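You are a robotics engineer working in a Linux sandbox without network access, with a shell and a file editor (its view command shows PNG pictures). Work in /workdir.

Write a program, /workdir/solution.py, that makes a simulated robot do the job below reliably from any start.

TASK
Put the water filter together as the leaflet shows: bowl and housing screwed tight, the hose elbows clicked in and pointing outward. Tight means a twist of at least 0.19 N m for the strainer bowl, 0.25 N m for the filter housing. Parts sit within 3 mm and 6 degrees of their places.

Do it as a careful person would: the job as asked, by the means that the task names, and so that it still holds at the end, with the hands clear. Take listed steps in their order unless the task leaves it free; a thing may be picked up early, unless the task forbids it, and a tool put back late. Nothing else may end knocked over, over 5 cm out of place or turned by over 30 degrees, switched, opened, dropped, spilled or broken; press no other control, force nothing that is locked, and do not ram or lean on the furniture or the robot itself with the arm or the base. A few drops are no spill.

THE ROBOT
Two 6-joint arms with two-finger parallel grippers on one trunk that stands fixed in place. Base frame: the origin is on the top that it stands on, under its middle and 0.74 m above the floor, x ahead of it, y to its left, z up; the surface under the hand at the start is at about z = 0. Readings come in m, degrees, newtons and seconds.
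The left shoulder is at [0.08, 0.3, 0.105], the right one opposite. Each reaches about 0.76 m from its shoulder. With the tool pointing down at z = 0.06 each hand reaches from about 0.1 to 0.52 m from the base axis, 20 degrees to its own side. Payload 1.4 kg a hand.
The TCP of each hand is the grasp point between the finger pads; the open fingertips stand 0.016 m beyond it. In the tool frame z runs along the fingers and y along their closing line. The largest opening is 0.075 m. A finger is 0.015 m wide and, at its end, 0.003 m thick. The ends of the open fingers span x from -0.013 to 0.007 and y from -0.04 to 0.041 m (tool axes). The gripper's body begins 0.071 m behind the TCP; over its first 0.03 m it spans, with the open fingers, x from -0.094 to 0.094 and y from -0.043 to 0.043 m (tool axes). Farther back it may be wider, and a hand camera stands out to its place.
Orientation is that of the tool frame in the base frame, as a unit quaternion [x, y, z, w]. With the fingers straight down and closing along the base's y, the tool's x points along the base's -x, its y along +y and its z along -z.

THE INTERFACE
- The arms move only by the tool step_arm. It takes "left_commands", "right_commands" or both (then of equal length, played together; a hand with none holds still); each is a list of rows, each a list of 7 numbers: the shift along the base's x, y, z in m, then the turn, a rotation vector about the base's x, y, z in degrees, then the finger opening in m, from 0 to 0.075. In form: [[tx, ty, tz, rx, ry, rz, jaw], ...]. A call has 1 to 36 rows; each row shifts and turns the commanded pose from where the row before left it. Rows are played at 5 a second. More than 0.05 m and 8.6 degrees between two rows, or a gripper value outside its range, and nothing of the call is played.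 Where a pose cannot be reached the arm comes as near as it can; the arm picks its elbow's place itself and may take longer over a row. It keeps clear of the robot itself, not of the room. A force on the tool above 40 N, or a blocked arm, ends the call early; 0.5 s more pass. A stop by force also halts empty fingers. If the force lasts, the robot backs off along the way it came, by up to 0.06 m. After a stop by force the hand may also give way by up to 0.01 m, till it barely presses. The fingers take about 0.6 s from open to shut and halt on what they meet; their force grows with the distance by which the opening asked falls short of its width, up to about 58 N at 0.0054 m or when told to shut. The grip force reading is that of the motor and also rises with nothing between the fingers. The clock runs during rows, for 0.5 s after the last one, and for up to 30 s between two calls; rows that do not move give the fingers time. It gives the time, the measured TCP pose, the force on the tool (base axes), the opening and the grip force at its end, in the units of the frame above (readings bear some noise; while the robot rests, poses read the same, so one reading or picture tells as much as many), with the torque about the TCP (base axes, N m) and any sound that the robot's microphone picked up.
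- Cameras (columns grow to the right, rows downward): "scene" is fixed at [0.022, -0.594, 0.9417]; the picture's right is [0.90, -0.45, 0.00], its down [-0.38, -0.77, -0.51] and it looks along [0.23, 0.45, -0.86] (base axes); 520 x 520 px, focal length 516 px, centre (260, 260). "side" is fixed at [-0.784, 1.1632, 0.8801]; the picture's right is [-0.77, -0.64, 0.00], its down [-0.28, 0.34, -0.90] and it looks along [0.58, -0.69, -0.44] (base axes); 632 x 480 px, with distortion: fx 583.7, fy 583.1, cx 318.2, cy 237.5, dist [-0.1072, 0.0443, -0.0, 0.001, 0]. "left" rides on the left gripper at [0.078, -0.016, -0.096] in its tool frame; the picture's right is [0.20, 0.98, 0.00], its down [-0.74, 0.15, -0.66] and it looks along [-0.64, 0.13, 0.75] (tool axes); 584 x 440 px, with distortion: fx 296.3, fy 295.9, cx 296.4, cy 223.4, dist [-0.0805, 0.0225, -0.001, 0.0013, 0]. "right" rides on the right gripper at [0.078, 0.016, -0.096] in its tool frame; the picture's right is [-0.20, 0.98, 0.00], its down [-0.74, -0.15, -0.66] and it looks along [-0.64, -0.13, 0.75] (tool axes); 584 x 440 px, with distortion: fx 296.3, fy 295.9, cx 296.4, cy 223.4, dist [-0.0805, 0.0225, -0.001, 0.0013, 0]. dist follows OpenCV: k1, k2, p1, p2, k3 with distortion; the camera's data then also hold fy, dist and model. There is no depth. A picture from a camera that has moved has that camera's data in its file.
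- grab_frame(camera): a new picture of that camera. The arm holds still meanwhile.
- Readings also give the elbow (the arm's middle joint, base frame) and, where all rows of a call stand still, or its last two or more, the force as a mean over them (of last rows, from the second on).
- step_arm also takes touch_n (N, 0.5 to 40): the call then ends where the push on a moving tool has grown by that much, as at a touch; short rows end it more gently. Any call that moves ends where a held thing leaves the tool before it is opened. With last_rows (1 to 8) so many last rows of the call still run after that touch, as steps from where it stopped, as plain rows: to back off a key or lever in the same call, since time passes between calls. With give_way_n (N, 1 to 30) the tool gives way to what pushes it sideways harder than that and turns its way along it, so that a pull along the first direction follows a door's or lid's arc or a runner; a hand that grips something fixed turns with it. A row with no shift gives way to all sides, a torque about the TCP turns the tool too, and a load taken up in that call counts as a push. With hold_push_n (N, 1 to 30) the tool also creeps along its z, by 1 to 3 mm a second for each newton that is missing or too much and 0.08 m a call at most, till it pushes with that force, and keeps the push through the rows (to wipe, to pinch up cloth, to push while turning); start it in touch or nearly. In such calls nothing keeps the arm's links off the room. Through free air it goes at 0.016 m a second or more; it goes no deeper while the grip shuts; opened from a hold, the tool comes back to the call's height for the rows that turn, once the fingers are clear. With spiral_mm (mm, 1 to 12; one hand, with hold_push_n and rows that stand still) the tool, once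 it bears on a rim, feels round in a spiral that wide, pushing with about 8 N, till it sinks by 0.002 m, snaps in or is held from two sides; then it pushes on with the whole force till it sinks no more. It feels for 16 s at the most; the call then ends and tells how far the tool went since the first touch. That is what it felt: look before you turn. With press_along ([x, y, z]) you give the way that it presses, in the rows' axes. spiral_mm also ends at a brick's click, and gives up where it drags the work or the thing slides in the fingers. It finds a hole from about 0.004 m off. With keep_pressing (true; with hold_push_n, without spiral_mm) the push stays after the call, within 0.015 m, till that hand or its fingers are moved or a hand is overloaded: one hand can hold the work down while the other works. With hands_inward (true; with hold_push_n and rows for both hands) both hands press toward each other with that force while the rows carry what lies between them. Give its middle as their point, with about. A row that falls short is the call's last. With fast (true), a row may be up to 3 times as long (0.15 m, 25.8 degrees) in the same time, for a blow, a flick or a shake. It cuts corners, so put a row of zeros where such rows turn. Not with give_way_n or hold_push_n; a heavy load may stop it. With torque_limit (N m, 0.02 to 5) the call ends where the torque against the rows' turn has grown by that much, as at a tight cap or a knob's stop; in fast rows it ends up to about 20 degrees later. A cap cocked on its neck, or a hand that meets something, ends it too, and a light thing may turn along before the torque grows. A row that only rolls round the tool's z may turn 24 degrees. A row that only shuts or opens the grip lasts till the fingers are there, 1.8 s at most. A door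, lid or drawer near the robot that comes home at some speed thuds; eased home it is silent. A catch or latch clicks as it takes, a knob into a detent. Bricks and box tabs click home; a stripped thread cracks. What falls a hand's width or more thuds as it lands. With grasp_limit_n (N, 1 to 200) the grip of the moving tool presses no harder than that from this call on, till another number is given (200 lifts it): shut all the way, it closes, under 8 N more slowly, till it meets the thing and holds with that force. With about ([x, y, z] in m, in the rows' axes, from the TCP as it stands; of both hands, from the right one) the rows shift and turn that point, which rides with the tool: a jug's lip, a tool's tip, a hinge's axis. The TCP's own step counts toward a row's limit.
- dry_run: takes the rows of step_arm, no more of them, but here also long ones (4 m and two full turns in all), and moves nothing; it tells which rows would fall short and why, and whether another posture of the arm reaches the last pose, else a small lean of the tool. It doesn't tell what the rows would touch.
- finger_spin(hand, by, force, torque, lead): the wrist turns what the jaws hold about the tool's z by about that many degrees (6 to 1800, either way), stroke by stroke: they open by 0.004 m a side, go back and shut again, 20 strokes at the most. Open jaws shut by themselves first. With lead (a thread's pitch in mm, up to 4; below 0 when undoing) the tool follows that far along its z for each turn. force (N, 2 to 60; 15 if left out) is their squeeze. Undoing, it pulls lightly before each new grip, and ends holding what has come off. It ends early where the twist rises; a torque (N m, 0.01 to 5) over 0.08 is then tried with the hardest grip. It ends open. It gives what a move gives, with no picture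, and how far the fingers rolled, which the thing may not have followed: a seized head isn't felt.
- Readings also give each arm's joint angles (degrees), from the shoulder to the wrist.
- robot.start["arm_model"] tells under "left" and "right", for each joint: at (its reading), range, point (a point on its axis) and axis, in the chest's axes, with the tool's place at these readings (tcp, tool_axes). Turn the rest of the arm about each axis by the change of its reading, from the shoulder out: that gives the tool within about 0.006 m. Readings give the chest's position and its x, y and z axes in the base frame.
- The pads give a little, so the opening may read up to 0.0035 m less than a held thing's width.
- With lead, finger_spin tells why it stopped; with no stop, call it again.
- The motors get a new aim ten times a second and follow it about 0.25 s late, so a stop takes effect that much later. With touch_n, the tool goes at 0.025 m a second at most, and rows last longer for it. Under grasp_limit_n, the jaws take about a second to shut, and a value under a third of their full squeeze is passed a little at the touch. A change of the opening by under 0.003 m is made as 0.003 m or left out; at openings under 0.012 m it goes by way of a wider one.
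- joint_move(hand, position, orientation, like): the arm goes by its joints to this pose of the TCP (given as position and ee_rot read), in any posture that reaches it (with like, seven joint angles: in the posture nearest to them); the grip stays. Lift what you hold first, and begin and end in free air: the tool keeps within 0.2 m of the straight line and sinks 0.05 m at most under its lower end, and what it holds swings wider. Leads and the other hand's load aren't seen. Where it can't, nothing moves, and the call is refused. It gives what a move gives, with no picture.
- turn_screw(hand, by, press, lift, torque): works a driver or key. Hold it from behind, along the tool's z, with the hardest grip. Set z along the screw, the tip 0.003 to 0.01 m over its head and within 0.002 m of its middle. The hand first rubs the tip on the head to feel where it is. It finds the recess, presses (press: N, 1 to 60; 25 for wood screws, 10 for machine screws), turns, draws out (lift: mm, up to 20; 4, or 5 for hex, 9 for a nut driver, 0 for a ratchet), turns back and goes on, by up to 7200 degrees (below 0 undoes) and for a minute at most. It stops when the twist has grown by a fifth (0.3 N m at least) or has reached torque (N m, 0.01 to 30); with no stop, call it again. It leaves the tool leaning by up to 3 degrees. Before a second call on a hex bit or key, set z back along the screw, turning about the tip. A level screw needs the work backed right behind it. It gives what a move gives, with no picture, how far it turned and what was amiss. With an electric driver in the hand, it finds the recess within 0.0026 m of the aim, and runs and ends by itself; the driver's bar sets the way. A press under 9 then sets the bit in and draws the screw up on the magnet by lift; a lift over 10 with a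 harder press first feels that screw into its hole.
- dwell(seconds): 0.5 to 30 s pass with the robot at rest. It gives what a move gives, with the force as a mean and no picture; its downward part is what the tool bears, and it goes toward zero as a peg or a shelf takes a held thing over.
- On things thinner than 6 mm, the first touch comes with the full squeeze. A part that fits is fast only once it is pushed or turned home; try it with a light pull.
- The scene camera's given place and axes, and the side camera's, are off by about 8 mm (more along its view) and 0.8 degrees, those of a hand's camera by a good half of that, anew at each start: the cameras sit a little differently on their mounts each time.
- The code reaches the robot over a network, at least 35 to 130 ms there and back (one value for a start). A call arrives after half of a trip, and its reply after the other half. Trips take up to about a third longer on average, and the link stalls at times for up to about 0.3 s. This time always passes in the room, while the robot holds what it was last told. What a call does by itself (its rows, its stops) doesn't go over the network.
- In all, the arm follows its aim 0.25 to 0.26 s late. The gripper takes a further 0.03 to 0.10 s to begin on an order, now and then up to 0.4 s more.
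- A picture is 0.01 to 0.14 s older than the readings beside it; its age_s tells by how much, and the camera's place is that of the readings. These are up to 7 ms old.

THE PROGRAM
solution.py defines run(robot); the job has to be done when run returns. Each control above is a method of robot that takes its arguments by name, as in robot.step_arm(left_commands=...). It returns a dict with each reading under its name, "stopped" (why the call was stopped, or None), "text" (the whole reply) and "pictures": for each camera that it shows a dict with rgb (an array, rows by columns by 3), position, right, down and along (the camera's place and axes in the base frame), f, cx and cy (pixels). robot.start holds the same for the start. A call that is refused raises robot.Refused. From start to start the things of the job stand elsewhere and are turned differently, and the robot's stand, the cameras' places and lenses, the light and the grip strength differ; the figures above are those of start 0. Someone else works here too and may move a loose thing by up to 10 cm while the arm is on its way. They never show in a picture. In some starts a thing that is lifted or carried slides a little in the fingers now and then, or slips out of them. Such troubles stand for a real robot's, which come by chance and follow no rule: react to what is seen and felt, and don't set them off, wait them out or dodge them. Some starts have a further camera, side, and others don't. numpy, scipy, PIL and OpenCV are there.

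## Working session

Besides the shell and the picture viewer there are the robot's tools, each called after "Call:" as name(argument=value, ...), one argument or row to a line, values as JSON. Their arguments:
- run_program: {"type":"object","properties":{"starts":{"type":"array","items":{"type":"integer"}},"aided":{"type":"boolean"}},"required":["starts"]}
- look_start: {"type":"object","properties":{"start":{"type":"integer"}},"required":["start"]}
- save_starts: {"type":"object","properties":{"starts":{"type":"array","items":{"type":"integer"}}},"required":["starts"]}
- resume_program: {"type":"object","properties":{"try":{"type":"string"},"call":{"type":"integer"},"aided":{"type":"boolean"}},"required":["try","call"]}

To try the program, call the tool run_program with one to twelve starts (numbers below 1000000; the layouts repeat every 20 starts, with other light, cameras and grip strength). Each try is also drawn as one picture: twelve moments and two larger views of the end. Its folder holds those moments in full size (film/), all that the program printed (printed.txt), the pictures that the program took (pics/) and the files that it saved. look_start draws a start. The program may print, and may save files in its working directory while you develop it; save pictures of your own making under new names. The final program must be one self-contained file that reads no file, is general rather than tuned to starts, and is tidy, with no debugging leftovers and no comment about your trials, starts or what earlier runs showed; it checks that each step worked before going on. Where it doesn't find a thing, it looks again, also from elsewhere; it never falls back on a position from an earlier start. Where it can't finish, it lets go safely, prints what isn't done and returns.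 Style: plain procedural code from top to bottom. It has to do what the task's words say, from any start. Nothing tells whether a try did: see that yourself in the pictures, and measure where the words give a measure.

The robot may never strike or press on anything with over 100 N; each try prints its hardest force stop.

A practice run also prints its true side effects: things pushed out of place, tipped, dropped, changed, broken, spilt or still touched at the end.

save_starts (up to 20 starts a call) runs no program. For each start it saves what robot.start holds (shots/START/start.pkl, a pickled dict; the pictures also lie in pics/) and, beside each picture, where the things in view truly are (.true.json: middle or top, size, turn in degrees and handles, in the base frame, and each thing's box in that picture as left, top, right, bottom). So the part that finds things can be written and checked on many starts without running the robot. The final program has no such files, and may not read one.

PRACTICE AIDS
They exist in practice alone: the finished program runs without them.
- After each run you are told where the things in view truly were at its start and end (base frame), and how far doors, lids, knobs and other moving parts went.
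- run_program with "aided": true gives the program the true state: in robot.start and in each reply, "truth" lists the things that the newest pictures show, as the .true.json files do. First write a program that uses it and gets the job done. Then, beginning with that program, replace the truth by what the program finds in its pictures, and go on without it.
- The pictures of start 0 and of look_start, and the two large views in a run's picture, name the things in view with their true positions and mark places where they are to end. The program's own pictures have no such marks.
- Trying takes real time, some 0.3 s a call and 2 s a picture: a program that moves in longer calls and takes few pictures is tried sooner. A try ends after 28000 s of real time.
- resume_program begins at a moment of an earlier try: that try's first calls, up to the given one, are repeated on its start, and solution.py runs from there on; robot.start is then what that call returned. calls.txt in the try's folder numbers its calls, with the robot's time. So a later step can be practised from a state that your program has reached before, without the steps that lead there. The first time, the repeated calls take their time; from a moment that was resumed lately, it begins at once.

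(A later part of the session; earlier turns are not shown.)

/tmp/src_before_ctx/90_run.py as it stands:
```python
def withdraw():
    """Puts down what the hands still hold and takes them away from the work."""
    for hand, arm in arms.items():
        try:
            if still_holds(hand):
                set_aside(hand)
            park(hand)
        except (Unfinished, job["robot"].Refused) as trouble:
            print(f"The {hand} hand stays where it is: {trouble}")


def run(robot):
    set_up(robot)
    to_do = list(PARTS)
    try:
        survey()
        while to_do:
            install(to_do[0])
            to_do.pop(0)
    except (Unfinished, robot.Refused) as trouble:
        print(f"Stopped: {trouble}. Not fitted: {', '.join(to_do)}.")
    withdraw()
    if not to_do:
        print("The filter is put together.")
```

```bash
cd /workdir/dev; cat src/75_handle.py
```

```text
# ---------------------------------------------------------------- finding a part again

END_ON = {BOWL: 0.52, HOUSING: 0.83}   # cosine between a part's axis and the best line of sight to its ends


def points_on(name):
    return apply(things[name], skin(SOLIDS[name], extent_of(name) / 3))


def close_views(name, count=2):
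    """Views of the place where a thing was last seen, from different sides; of the bowl, across its axis."""
    def bonus(hand, q, eyes):
        along = abs(unit(eyes - middle_of(name)) @ things[name][:3, 2])
        return from_another_side(middle_of(name), views, 0.5)(hand, q, eyes) - 0.8 * along * (name == BOWL)

    views = []
    for _ in range(count):
        view = look_at(free_hands(), points_on(name), (0.13, 0.22), (42, 88), without=(name, RING if name == REST else None), bonus=bonus)
        views += [view] if view is not None else []
    return views


def search_for(name):
    """Looks for a part all over the bench, first where it was last seen."""
    last = middle_of(name) if name in things else np.array([0.3, 0, 0])
    things.pop(name, None)
    for hand in free_hands():
        park(hand)
    job["unknown"], views, found = 0.1, [], False
    for _ in range(2):
        unseen = weights_about(last, 0.2)
        while not found and cover(unseen, views, 2):
            share, pose, _ = find_in(name, views[-2:], views)
            found = is_sure(name, share + 0.08)
    job["unknown"] = 0.0
    require(found, f"the {name} was not found")
    things[name] = pose


def end_vote(name, view):
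    """Above zero if a view along the bowl or the housing agrees with its pose about which end is open.
    The housing's bore is darker than its rim. From the clear bowl's open end the rim shows as a
    band with less blue; from its other end the opening is a pale disc."""
    camera, middle = camera_of(view), middle_of(name)
    along = unit(camera[:3, 3] - middle) @ things[name][:3, 2]
    near = frame(axes(-np.sign(along) * things[name][:3, 2], camera[:3, 3] - middle), middle) @ shift(z=-MIDDLE[name][2])

    def tint(points):
        uv = pixels(view, apply(inv(camera) @ near, np.array(points) * MM))
        free = ~lookup(view["mask"], uv, True)
        return np.median([lookup(plane, uv[free], 0) for plane in colours(view)], 1) if free.mean() > 0.5 else np.full(3, np.nan)

    if name == HOUSING:
        light, _, blue = tint(circle(0, 0, 0, 26, BLUE)[:, :3]) - tint(circle(0, 0, 0, 16, BLUE)[:, :3])
        votes = np.clip([(light + blue - 0.22) / 0.1], -3, 3)
    else:
        blue = np.array([tint([[r * math.cos(a), r * math.sin(a), 0] for a in np.linspace(-1, 1, 23)])[2] for r in range(12, 30)])
        band = np.max([min(blue[k - 6:k].max(), blue[k:k + 7].max()) - blue[k] for k in range(6, 12)])
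        patch = [(k, y) for k in np.linspace(0, 1, 5) for y in range(-9, 10, 2)]
        _, red, blue = tint([[14 * k - 10, y, 58] for k, y in patch]) - tint([[-20, y, 42 + 7 * k] for k, y in patch])
        votes = np.clip([(band - 0.065) / 0.03, (blue - red + 0.19) / 0.05], -1.5, 1.5)
    return -np.sign(along) * np.nansum(votes) * (abs(abs(along) - END_ON[name]) < 0.17)


def find_open_end(name, views):
    """Turns a hollow part's pose the right way round. Adds the views that it takes."""
    def bonus(hand, q, eyes):
        return (from_another_side(middle_of(name), views, 0.3)(hand, q, eyes)
                - 2 * abs(abs(unit(eyes - middle_of(name)) @ things[name][:3, 2]) - END_ON[name]))

    for attempt in range(5):
        view = look_at(free_hands(), points_on(name), (0.13, 0.2), (32, 70), bonus=bonus, without=(name,))
        views += [view] if view is not None else []
        things[name] = fit_thing(name, things[name], views, (5, 3, 2))[1]
        vote = sum(end_vote(name, view) for view in views)
        if attempt and abs(vote) > 3.5:
            break
    if vote < 0:
        things[name] = fit_thing(name, reversed_pose(name, things[name]), views, (5, 3, 2))[1]


def locate(name):
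    """Finds where a loose part lies now. Returns the close views that show it there."""
    for attempt in range(6):
        if name in things:
            views = close_views(name)
            share, pose = fit_either_way(name, things[name], views)
            if is_sure(name, share + 0.02 * attempt) and len(views) > 1 and is_plausible(name, pose, views):
                things[name] = pose
                return views
            share, pose, _ = find_in(name, views, views)
            if is_sure(name, share + 0.08):
                things[name] = pose
                continue
        search_for(name)
    raise Unfinished(f"the {name} can't be made out")


# ---------------------------------------------------------------- taking and leaving a part

def still_holds(hand):
    arm = arms[hand]
    return arm["load"] is not None and -0.007 < arm["gap"] - arm["grasp"]["width"] < 0.004


def let_go(hand, opening=None):
    """Eases the grip, so that the load settles between the fingers, and then opens the hand."""
    arm = arms[hand]
    solids_of()
    arm["load"] = None
    for gap in arm["gap"] + np.array([-0.4, 2.7]) * MM if arm["gap"] > 0.015 else ():
        set_jaw(hand, gap)
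    set_jaw(hand, arm["grasp"]["opening"] if opening is None else opening)


def back_off(hand):
    glide(hand, tool_now(hand) @ shift(z=-BACK_OFF), step=0.01)


def centred(in_hand, grasp):
    """A part's pose in the hand after the closing fingers have squared and centred it."""
    contact = in_hand @ grasp["pose"]
    squared = rotm(np.cross(contact[:3, 1], [0, 1, 0])) @ contact[:3, :3]
    return frame(squared, contact[:3, 3] * [1, 0, 1]) @ inv(grasp["pose"])


def close_on(hand, name, grasp, force):
    arm = arms[hand]
    set_jaw(hand, 0.0, grasp_limit_n=force)
    play(hand, [arm["aim"]])
    arm.update(load=name, grasp=grasp)
    arm["in hand"] = arm["as grasped"] = centred(inv(tool_now(hand)) @ things[name], grasp)
    return still_holds(hand)


def come_to(hand, tool, opening):
    """Brings the open hand in front of where it is to grasp. Tells whether it got there."""
    park(OTHER[hand])
    before = tool @ shift(z=-BACK_OFF)
    if go(hand, joints_for(hand, before), opening) and settle(hand, before, tolerance=1.5 * MM) < 0.005:
        return True
    shun(hand, tool)
    return False


def reach_in(hand, tool):
    reply = glide(hand, tool, step=0.008, touch_n=10)
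    return (not reply["cut"] or norm(tool_now(hand)[:3, 3] - tool[:3, 3]) < 0.004) and settle(hand, tool, tolerance=0.7 * MM) < 0.004


def pick(name, plan, views):
    """Takes the part up as planned, if a last look shows it where it was. Tells whether it is in the hand."""
    hand, grasp = plan["hand"], plan["grasp"]
    if not come_to(hand, plan["here"] @ grasp["pose"], grasp["opening"]):
        return False
    view = snap(hand)
    share, _ = fit_thing(name, plan["here"], [view], (6, 4, 2), view)
    _, pose = fit_thing(name, plan["here"], views + [view], (6, 4, 3, 2), view)
    if is_sure(name, share + 0.2) and norm(apply(pose, MIDDLE[name]) - middle_of(name)) < 0.008:
        things[name] = pose
        tool = pose @ grasp["pose"]
        below = lowest_of(name, pose).clip(-0.005, 0.002) + MM - apply(tool, hand_corners(hand, grasp["opening"]))[:, 2].min()
        if reach_in(hand, shift(z=max(below, 0)) @ tool) and close_on(hand, name, grasp, GRIP_FORCE[name]):
            glide(hand, shift(z=lift_for(name)) @ tool_now(hand), step=0.01)
            if still_holds(hand):
                return True
        set_jaw(hand, grasp["opening"])
        arms[hand]["load"] = None
        back_off(hand)
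    shun(hand, plan["here"] @ grasp["pose"])
    return False


def sight_by_head(view, name):
    """Like sight_of, with the camera's pose made more exact by the head's edges in the picture."""
    camera, screens = camera_of(view), screens_in(view, (name,))
    pose, _, share, count = fit_pose(things["head"], spread(0.8 * MM, 0.15 * DEG, inv(camera) @ things["head"]), head_outline,
                                     [(view, camera, screens_in(view, ("head",)), 0)], (4, 2, 2))
    return (view, things["head"] @ inv(pose) @ camera, screens, 0.2) if share > 0.6 and count > 30 else (view, camera, screens, 1.0)


def measure_load(hand, views):
    """Finds how the part sits in the hand: about as it was grasped, unless it has plainly
    slid or swung since. Tells whether the views show it there."""
    arm = arms[hand]
    name, tool, grasped = arm["load"], tool_now(hand), arm["as grasped"]
    sights = [sight_by_head(view, name) for view in views]

    def fit(start, slide, swing, reaches):
        spin = 6 * DEG if name in ELBOWS and arm["grasp"]["width"] < 0.03 else max(DEG, swing / 3)
        return fit_part(name, tool @ start, spread((slide, 0.6 * MM, slide), (max(DEG, swing / 4), swing, spin), start), sights, reaches)

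    share, pose = fit(grasped, 1.5 * MM, 2 * DEG, (6, 4, 2, 2))
    slides = [turned(Y, a * DEG) @ shift(length) @ turned(Y, -a * DEG) for length in (0.01, 0.02) for a in range(0, 360, 45)]
    wider = [(slide @ grasped, 5 * MM, 8 * DEG, (12, 8, 5, 3, 2)) for slide in [shift()] + slides]
    wider.insert(1, (grasped, 10 * MM, 17 * DEG, (24, 18, 12, 8, 5, 3, 2)))
    for search in wider:
        if len(views) > 1 and share < BEYOND_DOUBT:
            slid = fit(*search)
            if slid[0] > share + (0.04 if name == BOWL else 0.1) and is_sure(name, slid[0] + 0.1):
                share, pose = slid
                arm["as grasped"] = inv(tool) @ pose
    if is_sure(name, share + 0.2):
        arm["in hand"] = inv(tool) @ pose
    return is_sure(name, share + 0.2)


def tool_for(hand, pose):
    """The tool's pose that brings its load to this pose."""
    return pose @ inv(arms[hand]["in hand"])


def watch(hand, views):
    """A view from the other hand of the lower end of this hand's load and of what is below it, across the given views."""
    name, foot = arms[hand]["load"], load_now(hand)[:3, 3]
    points = np.vstack([circle(0, 0, z, extent_of(name) / 3, LIGHT, 8)[:, :3] for z in (-0.01, 0.005, 0.03)]) + foot

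    def across(hand, q, eyes):
        ways = [unit((eye - foot) * [1, 1, 0]) for eye in [eyes] + [camera_of(view)[:3, 3] for view in views]]
        return 0.5 * np.min([abs(np.cross(ways[0], way)[:, 2]) for way in ways[1:]], 0)

    return look_at([OTHER[hand]], points, (0.13, 0.24), (12, 50), bonus=across, without=(name, "head", GAUZE, CARTRIDGE))


def line_up(hand, pose, tolerance):
    """Brings the held part to this pose, checked by both cameras, from more sides if it shows
    badly. Tells whether it is there."""
    arm, views, off = arms[hand], [], math.inf
    for attempt in range(5):
        if attempt:
            glide(hand, tool_for(hand, pose), step=0.008)
        settle(hand, tool_for(hand, pose), arm["in hand"][:3, 3], tolerance / 2)
        views, off = [snap(camera) for camera in (hand, OTHER[hand])[:max(len(views), 1)]], math.inf
        for count in (2, 3, 4):
            if len(views) < count and still_holds(hand):
                views += filter(None, [watch(hand, views)])
            if (count > 2 or arm["load"] != BOWL) and still_holds(hand) and measure_load(hand, views):
                off = difference(pose, load_now(hand))
                off = max(norm(off[:2]), 0.03 * norm(off[3:5]))
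                break
        if off < tolerance * (0.8 + 0.2 * attempt) or off == math.inf:
            break
    park(OTHER[hand])
    return still_holds(hand) and off < 3 * MM


def carry(hand, pose):
    """Carries the load to this pose by a clear way."""
    return go(hand, joints_for(hand, tool_for(hand, pose))) and still_holds(hand)


def lower(hand, pose, beyond=0.0):
    """Lowers the load to this pose, or by so much beyond. Tells whether it got there, or nearly, before it
    touched something. The joints' friction can feel like a touch, but doesn't come again."""
    for force in (3.5, 5, 6):
        cut = glide(hand, tool_for(hand, shift(z=-beyond) @ pose), step=0.004, touch_n=force)["cut"]
        if not cut or load_now(hand)[2, 3] < pose[2, 3] + 0.004:
            return True
    return False


def put_down(hand, pose=None):
    """Sets the load down on the bench at this pose, or else right below; looks for one that has slipped out."""
    name = arms[hand]["load"]
    if pose is not None and still_holds(hand) and carry(hand, shift(z=0.025) @ pose):
        settle(hand, tool_for(hand, shift(z=0.025) @ pose), tolerance=MM)
    if still_holds(hand):
        now = load_now(hand)
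        lower(hand, shift(z=-lowest_of(name, now)) @ now, 0.008)
        let_go(hand)
        back_off(hand)
    else:
        let_go(hand)
        search_for(name)


def set_aside(hand):
    """Puts the load down at a free spot: lying if its open end has to be told again,
    and just as it is held if there is no better way."""
    arm = arms[hand]
    name, best = arm["load"], (0, None)
    held = load_now(hand)
    held = shift(*-apply(held, MIDDLE[name])[:2], 0.012 - lowest_of(name, held)) @ held
    ways = [(1 if (rest[2, 2] > 0.9) != (name in END_ON) else 0.3, poses) for rest, poses in resting_poses(name)]
    ways.append((0.05, frame(None, free_spots(name))[:, None] @ turned(Z, np.radians(np.arange(0, 360, 30))) @ held))
    for worth, poses in ways:
        ease = worth * ease_of(hand, name, dict(arm["grasp"], pose=inv(arm["in hand"])), poses, 0.04)
        best = max(best, (ease.max(), poses.reshape(-1, 4, 4)[ease.argmax()]), key=lambda option: option[0])
    put_down(hand, best[1])


def fetch(name):
    """Gets a part into a hand that can take it to its place. Returns the hand, and the
    part's pose there as that hand can reach it."""
    known_end = False
    for _ in range(8):
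        before = things.get(name)
        views = locate(name)
        known_end = known_end and angle(before[:3, 2], things[name][:3, 2]) < 30 * DEG
        if name in END_ON and not known_end and (name == HOUSING or abs(things[name][2, 2]) < 0.5):
            find_open_end(name, views)
        plan = plan_for(name)
        known_end = pick(name, plan, views)
        if known_end and plan["relay"]:
            put_down(plan["hand"], plan["there"])
        elif known_end:
            return plan["hand"], plan["there"]
    raise Unfinished(f"the {name} could not be picked up")


def move_out(name):
    """Lays an elbow in the open while a hand can still get at it."""
    for _ in range(3):
        if name not in things or not way_out(name):
            return
        views = locate(name)
        plan = way_out(name)
        if plan and pick(name, plan, views):
            put_down(plan["hand"], plan["there"])
```

```bash
cd /workdir/dev; cat src/80_screw.py src/85_steps.py src/90_run.py
```

```text
# ---------------------------------------------------------------- checking a part on the head

def find_on_head(name, guess):
    """Looks at a part that should be about at this pose on the head; it may lean, and an elbow may be turned any way.
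    Returns how far it is off its seat, or None if it doesn't show there."""
    things[name], views, guesses = guess, [], [shift(z=up) @ guess for up in (0, 0.004, 0.008, 0.016)]
    prior = spread((3 * MM, 3 * MM, 5 * MM), (4 * DEG, 4 * DEG, 15 * DEG), shift(*-MIDDLE[name]))
    if name in ELBOWS:
        prior = spread((0.5 * MM, 0.5 * MM, 4 * MM), (1.5 * DEG, 1.5 * DEG, 15 * DEG), shift(z=-0.012))
        guesses += [shift(z=up) @ guess @ turned(Z, a * DEG) for up in (0, 0.008) for a in range(10, 360, 20)]
    elif name != RING:
        guesses += [guess @ turned(Z, a * DEG) @ shift(-0.004) @ turned(Y, 14 * DEG) for a in range(0, 360, 45)]
    for _ in range(3):
        views += close_views(name)
        sights = [sight_by_head(view, name) for view in views[-4:]]
        share, pose = 0.0, guess
        for start in guesses:
            if share < BEYOND_DOUBT:
                share, pose = max((share, pose), fit_part(name, start, prior, sights, (12, 8, 5, 3, 2)), key=lambda fit: fit[0])
        if is_sure(name, share + 0.08):
            things[name] = pose
            return difference(seat_of(name), pose)
    return None


def is_seated(name, off):
    """What is on a thread or a spigot can be off in height only."""
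    if off is None:
        return False
    if name == RING or name in ELBOWS:
        return norm(off[:3]) < 2.2 * MM and norm(off[3:5 if name == RING else 6]) < 3.5 * DEG
    return abs(off[2]) < 2.5 * MM and norm(off[:2]) < 5 * MM


def is_home(name):
    return is_seated(name, find_on_head(name, seat_of(name)))


def touch_top(name, poses, gap, start, force):
    """Comes down from the height start on a part at one of these poses, with the fingertips
    this far apart along its y, till they meet it with this force. Returns the hand."""
    _, middle, half = SOLIDS[name][0]
    grasps = [dict(grasp_at(middle @ shift(z=half[2]), lean, (0.001, 0.016), gap, 1), opening=gap) for lean in (0, -10, 10, 20)]
    for _ in range(4):
        for _, hand, grasp, pose in holds_at(name, poses, start, product(arms, grasps))[:1]:
            tool = pose @ grasp["pose"]
            if come_to(hand, tool, gap):
                glide(hand, shift(z=start) @ tool, step=0.008)
                settle(hand, shift(z=start) @ tool)
                glide(hand, shift(z=-0.004) @ tool, step=0.004, touch_n=force)
                return hand
    raise Unfinished(f"no hand can press the {name} down")


def seat_ring(name):
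    """Presses the ring down where it hangs on the boss. Tells whether it lies on the head."""
    for _ in range(6):
        seat, off = seat_of(name), find_on_head(name, seat_of(name))
        if off is None or is_seated(name, off):
            return off is not None
        level = frame(axes(UP, seat[:3, :3] @ [off[3], off[4], 0]), seat[:3, 3]) @ turned(Z, np.radians([0, 180]))
        back_off(touch_top(name, level, 0.049, 0.022, 8))
    return False


# ---------------------------------------------------------------- screwing

STROKE_STEP = 6 * DEG
TIGHT = {BOWL: 0.19, HOUSING: 0.25}
TWIST_DOUBT = 0.15   # how much of a twist that is read may be the joints' friction, in N m
MOST_TURNS = 5.5


def longest_run(good):
    """The first index and the length of the longest run of True."""
    edges = np.flatnonzero(np.diff(np.r_[0, good, 0].astype(int))).reshape(-1, 2)
    return max(((a, b - a) for a, b in edges), key=lambda run: run[1], default=(0, 0))


def plan_strokes(name):
    """The hand and grasp that can turn an upright part farthest clockwise, and the tool's poses along that stroke."""
    radius, height = SIZE[name]
    poses = frame(None, things[name][:3, 3]) @ turned(Z, -np.arange(0, 4 * math.pi, STROKE_STEP))
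    best = (0, None, None, None)
    for hand in arms:
        for lean in (0, 8, 16, 25, -8, -16, 35):
            grasp = grasp_at(shift(z=height - 0.016), lean, (-0.001, 0.004), 2 * radius, 1)
            ease = np.tile(ease_of(hand, name, grasp, poses[:len(poses) // 2], 0.01), 2)
            first, count = longest_run(ease > 0.45)
            merit = min(count, 24) * (1 - abs(lean) / 70) * ease[first:first + count].sum() / max(count, 1)
            if merit > best[0]:
                first += max(count - 26, 0) // 2
                best = (merit, hand, grasp, poses[first:first + min(count, 26)] @ grasp["pose"])
    require(best[0] > 2, f"no hand can turn the {name}")
    return best[1:]


def stroke(hand, grasp, tools, force, press, **options):
    """Grips, takes the tool through its poses while it presses down by so much, lets go and turns back.
    Returns how many turns it made and the twist that it met at the end; None if the fingers lost the part."""
    arm, way = arms[hand], joints_for(hand, tools)
    settle(hand, tools[0], tolerance=MM)
    set_jaw(hand, 0.0, grasp_limit_n=force)
    if abs(arm["gap"] - grasp["width"]) < 0.005:
        play(hand, joints_for(hand, shift(z=-press) @ tools), **options)
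    if abs(arm["gap"] - grasp["width"]) > 0.005:
        set_jaw(hand, arm["gap"] + 0.004)
        return None
    along, reached = tool_now(hand)[:3, 2], norm(way - arm["aim"]).argmin()
    twist = min(arm["torque"][2], arm["torque"] @ along / along[2])
    set_jaw(hand, grasp["opening"])
    play(hand, way[reached::-1])
    return reached * STROKE_STEP / (2 * math.pi), twist


def screw_on(name, hand, grasp, tools):
    """Runs a part down its thread in long strokes, and once it resists, tightens it in short ones: in a long
    one the fingers would roll off. Their squeeze limits the twist: they slip, and grip a little harder each time.
    Returns whether the part is tight, and how many turns it ran."""
    force, turns, resists, tight = 14, 0, False, False
    for _ in range(60 if reach_in(hand, tools[0]) else 0):
        result = stroke(hand, grasp, tools[:5], force, 2.5 * MM) if resists else stroke(hand, grasp, tools, force, 2.5 * MM, torque_limit=0.22)
        if result is None or turns > MOST_TURNS:
            break
        made, twist = result
        if twist > TIGHT[name] + TWIST_DOUBT * (1.6 if force < 50 else 1):
            tight = True
            break
        turns += 0 if resists else made
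        force = min(force * (1.15 if twist > TWIST_DOUBT else 1), 58)
        resists = twist > 0.7 * TWIST_DOUBT or not resists and made * 2 * math.pi < (len(tools) - 2) * STROKE_STEP
    back_off(hand)
    return tight, turns


def screw_tight(name):
    """Screws a part on if it stands on its thread; one that binds too high up, or never takes, is
    undone and begun again. Tells whether it is tight and home."""
    for _ in range(4):
        off = find_on_head(name, at_height(seat_of(name), WAY_DOWN[name][2]))
        if off is None or norm(off[:2]) > 4 * MM or norm(off[3:5]) > 5 * DEG:
            break
        things[name] = shift(z=off[2]) @ seat_of(name)
        hand, grasp, tools = plan_strokes(name)
        if not come_to(hand, tools[0], grasp["opening"]):
            continue
        tight, turns = screw_on(name, hand, grasp, tools)
        if tight and is_home(name):
            return True
        if (tight or turns > MOST_TURNS) and come_to(hand, tools[-1], grasp["opening"]) and reach_in(hand, tools[-1]):
            for _ in range(math.ceil(3.5 * 2 * math.pi / ((len(tools) - 1) * STROKE_STEP))):
                if stroke(hand, grasp, tools[::-1], 45, 0.0) is None:
                    break
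            back_off(hand)
    return False


# ---------------------------------------------------------------- turning an elbow outward and clicking it in

STIFFNESS = np.array([80, 80, 80, 10, 10, 10])   # of the joints, in N m a radian


def plan_twist(name, off):
    """Plans the twists that turn an elbow, which sits in its port and is off by this angle, outward.
    Returns the hand and the grasp for the first of them, and the elbow's turns on its way."""
    holds, best = list(product(arms, upright_grasps() + spout_grasps())), (100, None, None, None)
    cannot_push = np.array([grasp["width"] < 0.015 for _, grasp in holds])
    for way in [off] + [off - math.copysign(2 * math.pi, off)] * bool(abs(off) > 20 * DEG):
        turns = np.linspace(way, 0, int(abs(way) / STROKE_STEP) + 2)
        eases = np.array([grasp["merit"] * ease_of(hand, name, grasp, seat_of(name) @ turned(Z, turns), 0.01) for hand, grasp in holds])
        ahead = np.zeros(len(turns))
        for k in reversed(range(len(turns) - 1)):
            trouble = (np.minimum.accumulate(eases[:, k:], 1)[:, 1:] + 1e-6) ** -0.5 + ahead[k + 1:]
            trouble[:, -1] += 2 * cannot_push
            ahead[k] = trouble.min()
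        hold, steps = np.unravel_index(trouble.argmin(), trouble.shape)
        best = min(best, (ahead[0] + 0.1 * abs(way), *holds[hold], turns[:steps + 2]), key=lambda plan: plan[0])
    require(best[1], f"no hand can turn the {name}")
    return best[1:]


def has_clicked():
    return "snap" in job["heard"] or "click" in job["heard"]


def push(hand, point):
    """Pushes straight down at this point of the tool, harder and harder till something clicks.
    The aim leads each joint by what its share of the force bends it."""
    arm, rest = arms[hand], arms[hand]["aim"]
    frames = links(base_of(hand), arm["q"])
    lead = np.array([T[:3, axis] @ np.cross(apply(frames[-1], point) - T[:3, 3], -UP) for T, axis in zip(frames, JOINT_AXIS)])
    for force in (8, 14, 20, 26, 31, 36):
        if has_clicked() or play(hand, joint_line(hand, arm["aim"], rest + force * lead / STIFFNESS, 0.004, 1.5 * DEG), rest=3)["cut"]:
            break
    play(hand, joint_line(hand, arm["aim"], rest, 0.008, 3 * DEG))


def twist_outward(name, off):
    """Turns an elbow toward its way, and if it gets there pushes it in the same grip."""
    hand, grasp, turns = plan_twist(name, off[5])
    tools = shift(z=off[2]) @ seat_of(name) @ turned(Z, turns) @ grasp["pose"]
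    if not come_to(hand, tools[0], grasp["opening"]):
        return
    if reach_in(hand, tools[0]) and close_on(hand, name, grasp, 50):
        play(hand, joints_for(hand, tools))
        settle(hand, tools[-1])
        if turns[-1] == 0 and grasp["width"] > 0.015:
            push(hand, inv(grasp["pose"])[:3, 3])
    let_go(hand, grasp["opening"])
    back_off(hand)


def click_in(name):
    """Turns an elbow that stands in its port outward and pushes it home, from its top if need be.
    Tells whether it is there."""
    presses = 0
    for _ in range(9):
        off = find_on_head(name, shift(z=MM) @ frame(axes(UP, things[name][:3, 0]), seat_of(name)[:3, 3]))
        if off is None or is_seated(name, off) and has_clicked():
            return off is not None
        if abs(off[5]) > 2.5 * DEG:
            twist_outward(name, off)
            continue
        require(presses < 3, f"the {name} doesn't click in")
        hand = touch_top(name, seat_of(name) @ turned(Z, np.radians(np.arange(0, 360, 30))), 0.0, off[2] + 0.008, 3)
        push(hand, (0.001, 0, 0.016))
        back_off(hand)
        presses += 1
    return False


# ---------------------------------------------------------------- the steps of the leaflet

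INSIDE = {BOWL: GAUZE, HOUSING: CARTRIDGE}


def hold_at(hand, pose, tolerance):
    """Lowers the load to this pose. Returns how far it is still off."""
    lower(hand, pose)
    return settle(hand, tool_for(hand, pose), arms[hand]["in hand"][:3, 3], tolerance)


def bring_down(hand, there):
    """Lines the load up over each narrow place and lowers it to where it is to be let go. Tells
    whether it got there. The finger inside the ring can't pass the top of the boss: it stops just above."""
    name = arms[hand]["load"]
    _, _, free, narrows = WAY_DOWN[name]
    for height, room in narrows:
        over = at_height(there, height + HOVER)
        if not lower(hand, over) or not line_up(hand, over, room):
            return False
    if name == RING:
        below = load_now(hand)[2, 3] - fingertip_height(hand)
        return hold_at(hand, at_height(there, free + max(below, 0)), 0.35 * MM) < 2 * MM and still_holds(hand)
    close = at_height(there, narrows[-1][0] + 2.5 * MM)
    for _ in range(2):
        hold_at(hand, close, 0.5 * MM)
        for feeling in ({}, dict(spiral_mm=3)):
            sink(hand, load_now(hand)[2, 3] - free + MM, **feeling)
            if not still_holds(hand) or load_now(hand)[2, 3] < free + (4 if name in ELBOWS else 2.5) * MM:
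                return still_holds(hand)
    return False


def set_on(name):
    """Fetches a part and leaves it on the head. Tells whether that worked; if not, the part is on the bench."""
    hand, there = fetch(name)
    above, job["heard"] = at_height(there, entry_height(name)), ""
    for _ in range(3):
        if not carry(hand, above):
            break
        if bring_down(hand, there):
            let_go(hand)
            back_off(hand)
            return True
        if still_holds(hand):
            glide(hand, shift(z=(above - load_now(hand))[2, 3]) @ tool_now(hand), step=0.005)
    if still_holds(hand):
        shun(hand, tool_for(hand, there))
    set_aside(hand)
    return False


def make_fast(name):
    """Does what is left to do for a part that has been set on the head. Tells whether it is home."""
    job["level"] = 0.0
    return (screw_tight if name in TIGHT else click_in if name in ELBOWS else seat_ring if name == RING else is_home)(name)


def install(name):
    """Fits a part. Where the bowl or the housing has come off again, what belongs under it is checked first."""
    for arm in arms.values():
        arm["failed"] = []
    for _ in range(4):
        if set_on(name) and make_fast(name):
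            return
        if name in INSIDE and locate(name) and not is_over_seat(name, things[name]) and not is_home(INSIDE[name]):
            install(INSIDE[name])
    raise Unfinished(f"the {name} doesn't go into its place")


def withdraw():
    """Puts down what the hands still hold and takes them away from the work."""
    for hand in arms:
        try:
            if still_holds(hand):
                set_aside(hand)
            park(hand)
        except (Unfinished, job["robot"].Refused) as trouble:
            print(f"The {hand} hand stays where it is: {trouble}")


def run(robot):
    set_up(robot)
    to_do = list(PARTS)
    try:
        survey()
        while to_do:
            for elbow in ELBOWS if to_do[0] in (GAUZE, CARTRIDGE) else ():
                move_out(elbow)
            install(to_do[0])
            to_do.pop(0)
    except (Unfinished, robot.Refused) as trouble:
        print(f"Stopped: {trouble}. Not fitted: {', '.join(to_do)}.")
    withdraw()
    if not to_do:
        print("The filter is put together.")
```

```bash
cd /workdir/dev; cat src/40_motion.py src/55_parts.py; cat ed.py; cat t63.py t65.py t68.py
```

```text
# ---------------------------------------------------------------- talking to the robot

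def take_readings(reply):
    for hand, arm in arms.items():
        s, j = SIDE[hand], reply[hand + "_joint angles"]
        q = np.radians([-s * j[0], j[1], j[3] - 90, j[4] - 90, s * (j[5] - 90), s * j[6]])
        read = frame(links(base_of(hand), q)[-1][:3, :3], reply[hand + "_position"])
        refined = solve_joints(base_of(hand), read)
        arm["q"] = refined if np.all(abs(refined - q) < DEG) else q
        arm["gap"] = reply[hand + "_finger_gap"]
        arm["force"] = np.array(reply.get(hand + "_mean force", reply[hand + "_force"]))
        arm["torque"] = np.array(reply[hand + "_ft_torque"])
    return reply


def set_up(robot):
    job.clear()
    things.clear()
    job.update(robot=robot, sightings=[], heard="", unknown=0.1, level=0.0, random=np.random.default_rng(0))
    for hand in SIDE:
        arms[hand] = dict(drift=np.zeros(6), error=ERROR_USUAL, jaw=OPEN, load=None, failed=[])
    take_readings(robot.start)
    for hand, arm in arms.items():
        picture = robot.start["pictures"][hand]
        camera = frame(axes(picture["along"], picture["right"]), picture["position"])
        arm["mount"] = inv(links(base_of(hand), arm["q"])[-1]) @ camera
        arm["aim"] = arm["q"]
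        arm["lens"] = lens_of(picture)


def lens_of(picture):
    border = np.ones(picture["rgb"].shape[:2], bool)
    border[4:-4, 4:-4] = False
    return dict(f=picture["f"], fy=picture.get("fy", picture["f"]), cx=picture["cx"], cy=picture["cy"],
                dist=np.array(picture.get("dist", np.zeros(5)), float), border=border)


def snap(hand):
    """A new view from this hand's camera."""
    arm = arms[hand]
    picture = job["robot"].grab_frame(camera=hand)["pictures"][hand]
    view = dict(arm["lens"], rgb=np.ascontiguousarray(picture["rgb"][..., :3], np.uint8), hand=hand,
                q=arm["q"], drift=arm["drift"], gap=arm["gap"],
                robot=fixed_solids() + limb_solids(hand) + arm_solids(OTHER[hand]))
    view["mask"] = hand_mask(view)
    return view


def rows_for(hand, path):
    poses = links(base_of(hand), np.array([arms[hand]["aim"], *path]))[-1]
    return [[*map(float, B[:3, 3] - A[:3, 3]), *map(float, np.degrees(rotvec(B[:3, :3] @ A[:3, :3].T))),
             float(arms[hand]["jaw"])] for A, B in zip(poses, poses[1:])]


def play(hand, path, rest=2, **options):
    """Sends the arm through these joint angles. Returns the last reply; its "cut"
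    tells whether the move ended early."""
    arm = arms[hand]
    path = [q for a, b in zip([arm["aim"], *path], path) for q in joint_line(hand, a, b, 0.045, 8 * DEG)] + [path[-1]] * rest
    while True:
        part, path = path[:36], path[36:]
        reply = take_readings(job["robot"].step_arm(**{hand + "_commands": rows_for(hand, part)}, **options))
        reply["cut"] = bool(reply["stopped"]) or "out of reach" in reply["text"]
        job["heard"] += reply.get("heard", "")
        for q in [arm["q"]] if reply["cut"] or "hold_push_n" in options else part:
            arm["drift"] = np.clip(arm["drift"] + (q - arm["aim"]) / (0.4 * DEG), -1, 1)
            arm["aim"] = q
        if reply["cut"] or not path:
            return reply


def mend_aim(hand):
    """In free air the joints trail their aim by their friction only: any more is a shift of the robot's own aim."""
    arm = arms[hand]
    arm["aim"] = arm["q"] + np.clip(arm["aim"] - arm["q"], -0.4 * DEG, 0.4 * DEG)


def joint_line(hand, start, goal, step=0.03, turn=7 * DEG):
    """Rows of joint angles from start to goal that ease in and out."""
    count = 1
    while True:
        k = np.linspace(0, 1, count + 1)
        path = start + (goal - start) * (0.5 * k + 0.25 * (1 - np.cos(math.pi * k)))[:, None]
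        poses = links(base_of(hand), path)[-1]
        cosines = (np.einsum("nij,nij->n", poses[1:, :3, :3], poses[:-1, :3, :3]) - 1) / 2
        over = max(norm(np.diff(poses[:, :3, 3], axis=0)).max() / step, math.acos(min(cosines.min(), 1)) / turn)
        if over <= 1:
            return list(path[1:])
        count = max(count + 1, int(count * over))


def glide(hand, goal, step=0.015, **options):
    """Moves the tool straight to this pose, as far as the arm reaches."""
    arm, start = arms[hand], tool_now(hand)
    way = difference(start, goal)
    count = int(max(norm(way[:3]) / step, norm(way[3:]) / (5 * DEG))) + 1
    q = joints_for(hand, np.array([between(start, goal, k / count) for k in range(count + 1)]))
    path = q[1:] - q[0] + arm["aim"]
    reachable = np.logical_and.accumulate(joint_margin(path) > 0)
    reply = play(hand, list(path[reachable]) or [arm["aim"]], **options)
    reply["cut"] |= not reachable.all()
    return reply


def sink(hand, distance, **options):
    """Lets the tool creep straight down by about this distance, or till it bears lightly on something."""
    play(hand, [arms[hand]["aim"]], rest=math.ceil(distance / 0.0038), hold_push_n=3, press_along=[0, 0, -1], **options)


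def settle(hand, goal, point=(0, 0, 0), tolerance=0.5 * MM):
    """Nudges the aim until the soft joints have brought this point of the tool to
    where the goal has it; the height matters least. Returns how far it is still off."""
    arm, cut = arms[hand], False
    for attempt in range(9):
        now = tool_now(hand)
        off = norm((apply(now, point) - apply(goal, point)) * [1, 1, 0.5]) + 0.02 * norm(difference(now, goal)[3:])
        missing = (joints_for(hand, goal, arm["drift"]) - arm["q"]) * (1 if off > 0.002 else 0.7)
        if off < tolerance or cut or attempt == 8 or norm(arm["force"]) > 6 or joint_margin(arm["aim"] + missing) < 0:
            if off < 0.003:
                mend_aim(hand)
            return off
        drift, q = arm["drift"], arm["q"]
        cut = play(hand, joint_line(hand, arm["aim"], arm["aim"] + missing), rest=1)["cut"]
        arm["drift"] = np.clip(drift + (arm["q"] - q) / (0.11 * DEG), -1, 1)


def set_jaw(hand, gap, **options):
    arms[hand]["jaw"] = min(max(gap, 0.0), OPEN)
    return play(hand, [arms[hand]["aim"]], rest=3, **options)


# ---------------------------------------------------------------- the parts and what else is on the bench
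# A part's frame lies in the end that goes down, with z along its axis; an elbow's spout points along x.

GAUZE, BOWL, RING, CARTRIDGE, HOUSING = "gauze strainer", "strainer bowl", "seal ring", "filter cartridge", "filter housing"
ELBOWS = tuple(PORT)
BLOCK, REST, LEAFLET = "elbow block", "seal rest", "leaflet"
PARTS = (GAUZE, BOWL, RING, CARTRIDGE, HOUSING) + ELBOWS
SIZE = {GAUZE: (0.013, 0.04), BOWL: (0.024, 0.058), RING: (0.0285, 0.004), CARTRIDGE: (0.019, 0.08), HOUSING: (0.0285, 0.098)}
STEM, SPOUT = 0.019, shift(z=0.0364) @ turned(Y, 90 * DEG)
ELBOW = [tube(0.0102, STEM, 0.047), tube(0.006, 0, STEM)] + placed(SPOUT, [tube(0.0056, 0, 0.0377)])
FACE = turned(X, -26.4 * DEG)
SOLIDS = {name: [tube(radius, 0, height)] for name, (radius, height) in SIZE.items()} | dict.fromkeys(ELBOWS, ELBOW) | {
    "head": [BOARD, HEAD_BODY] + BOSSES,
    BLOCK: [box((-0.07, -0.03, 0), (0.07, 0.03, 0.026))],
    REST: [box((-0.04, -0.035, 0), (0.04, 0.035, 0.008)), box((-0.007, -0.035, 0), (0.007, 0.035, 0.018))],
    LEAFLET: placed(FACE, [box((-0.21, 0, 0), (0.21, 0.06, 0.3))]) + [box((-0.21, 0.07, 0), (0.21, 0.2, 0.14))]}
MIDDLE = {name: solids[0][1][:3, 3] for name, solids in SOLIDS.items()} | dict.fromkeys(ELBOWS, np.array([0.007, 0, 0.029]))
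MIDDLE[LEAFLET] = np.zeros(3)


def capped_outline(name, cap, body, bore, cap_tone, body_tone, eye):
    """A round part with a cap of another colour on each end."""
    radius, height = SIZE[name]
    rows = [unhidden(lathe([(radius, z), (radius, z + cap)], cap_tone, eye, 0.002), eye,
                     [tube(body - 0.0015, cap + MM, height - cap - MM), tube(radius, height - cap - z, height - z)])
            for z in (0, height - cap)]
    if body_tone:
        rows.append(unhidden(flanks(0, 0, cap + MM, height - cap - MM, body, body_tone, eye, 12), eye,
                             [tube(radius - MM, z, z + cap - MM) for z in (0, height - cap + MM)]))
    if bore and abs(unit(eye - MIDDLE[name])[2]) > 0.35:
        rows.append(circle(0, 0, height * (eye[2] > height / 2), bore, DARK, 24))
    return np.vstack(rows)


def elbow_outline(tone, eye, in_port):
    """Edges in front of the elbow's own colour don't show; a port has a ring of that colour."""
    body, stem, spout = ELBOW
    side = apply(inv(SPOUT), eye)
    barbs = [flanks(0, 0, z, z + 0.002, radius, tone, side, 1) for start in (0.014, 0.02, 0.026, 0.032)
             for z, radius in ((start + 0.001, 0.0055), (start + 0.003, 0.0052))]
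    barbs = moved(SPOUT, np.vstack(barbs + [lathe([(-0.0052, 0.036), (0.0048, 0.0379)], tone, side, 0.002)]))
    trunk = lathe([(0.0101, STEM), (0.0101, 0.045), (0.0083, 0.0468)], tone, eye, 0.002)
    rows = []
    for edges, other in ((trunk, placed(SPOUT, [tube(0.007, 0.004, 0.014)]) + [spout]), (barbs, [body])):
        alike = other + [tube(0.014, STEM - MM, STEM)] if in_port else other
        rows.append(edges[~hidden(eye + 2 * (edges[:, :3] - eye), eye, alike, 0.5 * MM)])
    pin = lathe([(0.0046, 0), (0.006, 0.0014), (-0.006, STEM)], WHITE, eye, 0.002)
    return np.vstack([unhidden(np.vstack(rows), eye, [stem])] + [unhidden(pin, eye, [body, spout])] * (not in_port))


def outline_of(name, pose):
    """The function that gives the outline of a thing at about this pose, as seen from an eye in its own frame.
    In its place, the gauze's grey sides don't show against the head, and the clear bowl shows by its rim, not its tint."""
    in_place = is_over_seat(name, pose) and (name == BOWL or pose[2, 3] < seat_of(name)[2, 3] + 0.006)

    def outline(eye):
        if name in ELBOWS:
            return elbow_outline(GREEN if name == ELBOWS[0] else RED, eye, in_place)
        if name == GAUZE:
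            return capped_outline(name, 0.003, 0.0123, 0.0092, WHITE, None if in_place else GREY, eye)
        if name == CARTRIDGE:
            return capped_outline(name, 0.005, 0.0182, 0, DARK, WHITE, eye)
        if name == BOWL and in_place:
            return lathe([(0.024, 0), (0.024, 0.0535), (0.0205, 0.0575)], WHITE, eye)
        if name == BOWL and pose[2, 2] < -0.8:
            return np.vstack([circle(0, 0, 0, 0.024, GREY, 48), circle(0, 0, 0, 0.0198, WOODY, 40)])
        if name == BOWL:
            return lathe([(0.021, 0.0007), (0.021, 0.0573)], GREY, eye)
        if name == HOUSING:
            rows = lathe([(0.0285, 0), (0.0285, 0.0938), (0.0245, 0.098)], BLUE, eye)
            return np.vstack([rows, circle(0, 0, 0, 0.0235, DARK)]) if unit(eye)[2] < -0.25 else rows
        if name == RING:
            bore = np.vstack([circle(0, 0, z, 0.0234, GREEN, 48) for z in (0, 0.004)])
            bore[:, 6:9] *= -1
            bore[:, 9:] *= -1
            return np.vstack([lathe([(0.0285, 0), (0.0285, 0.004)], RED, eye),
                              bore[(facing(bore, eye) < 0) == ((bore[:, 2] > 0.002) == (eye[2] > 0.002))]])
        if name == BLOCK:
            return np.vstack([box_outline(SOLIDS[name][0], WOODY, eye, 0.005)]
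                             + [circle(x, 0, 0.026, 0.0066, DARK, 16) for x in (-0.035, 0.035)])
        if name == REST:
            return np.vstack([unhidden(box_outline(SOLIDS[name][0], WOODY, eye, 0.003), eye, SOLIDS[name][1:])]
                             + [segment((x, -0.015, 0.018), (x, 0.015, 0.018), (np.sign(x), 0, 0), LIGHT, 14)
                                for x in (-0.0067, 0.0067)])
        return moved(FACE, np.vstack([segment((-0.21, 0, 0), (0.21, 0, 0), -UP, GREY, 50)]
                                     + [segment((x, 0, 0), (x, 0, 0.12), (np.sign(x), 0, 0), WHITE, 16) for x in (-0.21, 0.21)]))
    return outline


def ways_to_rest(name):
    """The poses in which a thing can stay on the bench, about its middle, each with
    the range of turns in which it looks different."""
    if name in ELBOWS:
        lying = [shift(z=0.0092) @ turned(Y, 7.5 * DEG) @ turned(X, a * DEG) @ shift(*-MIDDLE[name]) for a in (-90, 90)]
        on_its_head = shift(z=0.0178) @ turned(Y, 11 * DEG) @ turned(X, math.pi) @ shift(*-MIDDLE[name])
        return [(pose, 360) for pose in lying + [shift(-MIDDLE[name][0]), on_its_head]]
    if name in SIZE and name != RING:
        radius, height = SIZE[name]
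        lying = shift(z=radius) @ turned(Y, 90 * DEG) @ shift(z=-height / 2)
        mouth_up = [(shift(z=height) @ turned(X, math.pi), 1)] * (name in (BOWL, HOUSING))
        return [(lying, 360 if name == HOUSING else 180), (shift(), 1)] + mouth_up
    return {RING: [(shift(z=0.018), 1), (shift(), 1)], LEAFLET: [(turned(Z, -150 * DEG), 120)]}.get(name, [(shift(), 180)])


def colour_mask(name, view):
    """The pixels that have the thing's colour."""
    light, red, blue = colours(view)
    if name == ELBOWS[0]:
        return (red < -0.5) & (blue < 0.6)
    if name == ELBOWS[1]:
        return (red > 0.2) & (red + light / 3 > 0.22) & (blue < -0.1) & (red + blue < 0.35)
    if name == RING:
        return (red > 0.5) & (red + blue > 0.35)
    if name == HOUSING:
        return blue > 0.85
    if name in (BLOCK, REST):
        return (red > 0.06) & (red < 0.36) & (blue < -0.12)
    if name == LEAFLET:
        return (blue > 0.25) & (blue < 0.8) & (light > -0.45)
    return (blue > 0.18) & (blue < 0.8) & (red > -0.55) & (red < 0.05)


def middle_of(name):
    return apply(things[name], MIDDLE[name])


# ---------------------------------------------------------------- the parts' places on the head

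# For each part: its place along the head; the height of its lower end when it is home, and where it
# is let go; and the heights of the narrow places on its way down, each with the play that it has there.
WAY_DOWN = {GAUZE: (SMALL_BOSS[0], 0.054, 0.054, [(0.064, 0.9 * MM)]),
            BOWL: (SMALL_BOSS[0], 0.042, 0.05, [(0.094, 2 * MM), (0.054, MM)]),
            RING: (LARGE_BOSS[0], 0.042, 0.059, [(0.062, 0.9 * MM)]),
            CARTRIDGE: (LARGE_BOSS[0], 0.058, 0.058, [(0.068, 0.9 * MM)]),
            HOUSING: (LARGE_BOSS[0], 0.046, 0.053, [(0.138, 2 * MM), (0.058, MM)])} | {
    name: (x, HEAD_TOP - STEM, 0.034, [(HEAD_TOP, 0.8 * MM)]) for name, x in PORT.items()}
HOVER = 0.009
SOLIDS["fitted"] = [tube(SIZE[name][0], 0, WAY_DOWN[name][1] + SIZE[name][1], WAY_DOWN[name][0]) for name in (BOWL, HOUSING)]


def entry_height(name):
    """The height of a part's lower end at which it is clear of everything in its place."""
    return WAY_DOWN[name][3][0][0] + HOVER + 0.004


def seat_of(name):
    x, height, _, _ = WAY_DOWN[name]
    return things["head"] @ shift(x, 0, height) @ turned(Z, math.pi * (x < 0))


def at_height(pose, height):
    return shift(z=height - pose[2, 3]) @ pose


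def is_over_seat(name, pose):
    return name in WAY_DOWN and norm((pose - seat_of(name))[:2, 3]) < 0.016 and pose[2, 2] > 0.8


def lift_for(name):
    """How far a part has to be lifted to come free."""
    pose = things[name]
    return max(entry_height(name) - pose[2, 3], 0.01) if is_over_seat(name, pose) else 0.04


def sub(f,a,b):
    f='/workdir/dev/'+(f if '.' in f else 'src/'+f+'.py');s=open(f).read();assert s.count(a)==1,(f,a,s.count(a));open(f,'w').write(s.replace(a,b))
def cut(f,a,b,new):
    """replace from the start of a up to the start of b (or the end)"""
    f='/workdir/dev/'+(f if '.' in f else 'src/'+f+'.py');s=open(f).read();assert s.count(a)==1,(f,a,s.count(a));i=s.index(a);j=s.index(b,i+1) if b else len(s);open(f,'w').write(s[:i]+new+s[j:])
from ld import *
import time
for r in sorted(glob.glob('/workdir/runs/*'))[int(sys.argv[1])::2]:
    if r.split('/')[-1]<'030' or not os.path.exists(r+'/dbg.pkl'): continue
    try: D,V=load(r)
    except Exception as e: continue
    m=[m for m in D['marks'] if m[0]=='survey']
    if not m: continue
    views=[v for v in V if v['call']<=m[0][1]]
    restore(m[0][2]);old=dict(things);things.clear();things['head']=old['head'];out=r.split('/')[-1];t=time.time()
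    for name in [LEAFLET, HOUSING, RING, REST, BLOCK, *ELBOWS, CARTRIDGE, GAUZE, BOWL]:
        share,pose,c=find_in(name,views,views)
        if is_sure(name,share) and c>1:
            things[name]=pose
            d=norm(middle_of(name)-apply(old[name],MIDDLE[name])) if name in old else 9;a=abs(pose[2,2]-old[name][2,2]) if name in old else 9
            out+=f' {share:.2f}'+(f'[{name} {d*1000:.0f}mm {a:.1f}]' if d>0.004 or a>0.2 else '')
        else: out+=f' [{name} MISSED {share:.2f}/{c}]'
    print(out,round(time.time()-t),flush=True)
from ld import *
# best false share per part: hide the true one by declaring it another known thing
import time
for r in sorted(glob.glob('/workdir/runs/*'))[int(sys.argv[1])::2]:
    if r.split('/')[-1]<'038' or not os.path.exists(r+'/dbg.pkl'): continue
    try: D,V=load(r)
    except Exception as e: continue
    m=[m for m in D['marks'] if m[0]=='survey']
    if not m: continue
    views=[v for v in V if v['call']<=m[0][1]];out=r.split('/')[-1]
    for name in PARTS:
        restore(m[0][2]);P=things.pop(name)
        t=find_in(name,views,views)[0]
        SOLIDS['x']=[tube(extent_of(name)*0.7,0,0.06)];things['x']=shift(*apply(P,MIDDLE[name])[:2])
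        best=(0,None,0)
        for vs in (views,views[-4:],views[-8:-4]):
            f=find_in(name,vs,vs)
            if f[0]>best[0]: best=f
        out+=f' {name.split()[0][:2]}{name.split()[1][:2]} {t:.2f}/{best[0]:.2f}'+(f'[{mm(best[1][:3,3]).round()} {best[1][2,2]:.0f} n{best[2]}]' if is_sure(name,best[0]+0.15) else '')
    print(out,flush=True)
from ld import *
D,V=load('047_start58');ks=[61,62,63,64,67,68,69,70,71,72]
restore(V[73]['state']);P=things[BOWL]
import ld
T=(-1,0,0.5);T2=(-0.8,-0.2,0.3)
opts={'now':lambda eye:lathe([(0.021, 0.0007), (0.021, 0.0573)], GREY, eye),
'T21':lambda eye:lathe([(0.021, 0.0007), (0.021, 0.0573)], T, eye),
'T22':lambda eye:lathe([(0.022, 0.0007), (0.022, 0.0573)], T, eye),
'U21':lambda eye:lathe([(0.021, 0.0007), (0.021, 0.0573)], T2, eye),
'T24':lambda eye:lathe([(0.024, 0), (0.024, 0.0535), (0.0205, 0.0575)], T, eye),
'U24':lambda eye:lathe([(0.024, 0), (0.024, 0.0535), (0.0205, 0.0575)], T2, eye),
'W24':lambda eye:lathe([(0.024, 0), (0.024, 0.0535), (0.0205, 0.0575)], WHITE, eye),
'upper':lambda eye:lathe([(-0.0205, 0.025), (0.0205, 0.0573)], GREY, eye),
'disc':lambda eye:np.vstack([circle(0,0,0.055,0.0205,GREY,48),flanks(0,0,0.015,0.052,0.02,GREY,eye,10)]),
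'discT':lambda eye:np.vstack([circle(0,0,0.055,0.0205,GREY,48),flanks(0,0,0.005,0.052,0.0195,T,eye,12)]),
'disconly':lambda eye:circle(0,0,0.055,0.0205,GREY,64),
}
for n,o in opts.items():
    ld.outline_of=lambda name,pose:o
    r=[fit_thing(BOWL,P,[V[a],V[b]]) for a,b in zip(ks[::2],ks[1::2])]
    print(n,[round(x[0],2) for x in r],[round(fit_thing(BOWL,P,[V[k]],trusted=V[k])[0],2) for k in (59,60,73)],mm(np.mean([x[1][:2,3] for x in r],0)),mm(np.std([x[1][:2,3] for x in r],0)))
```

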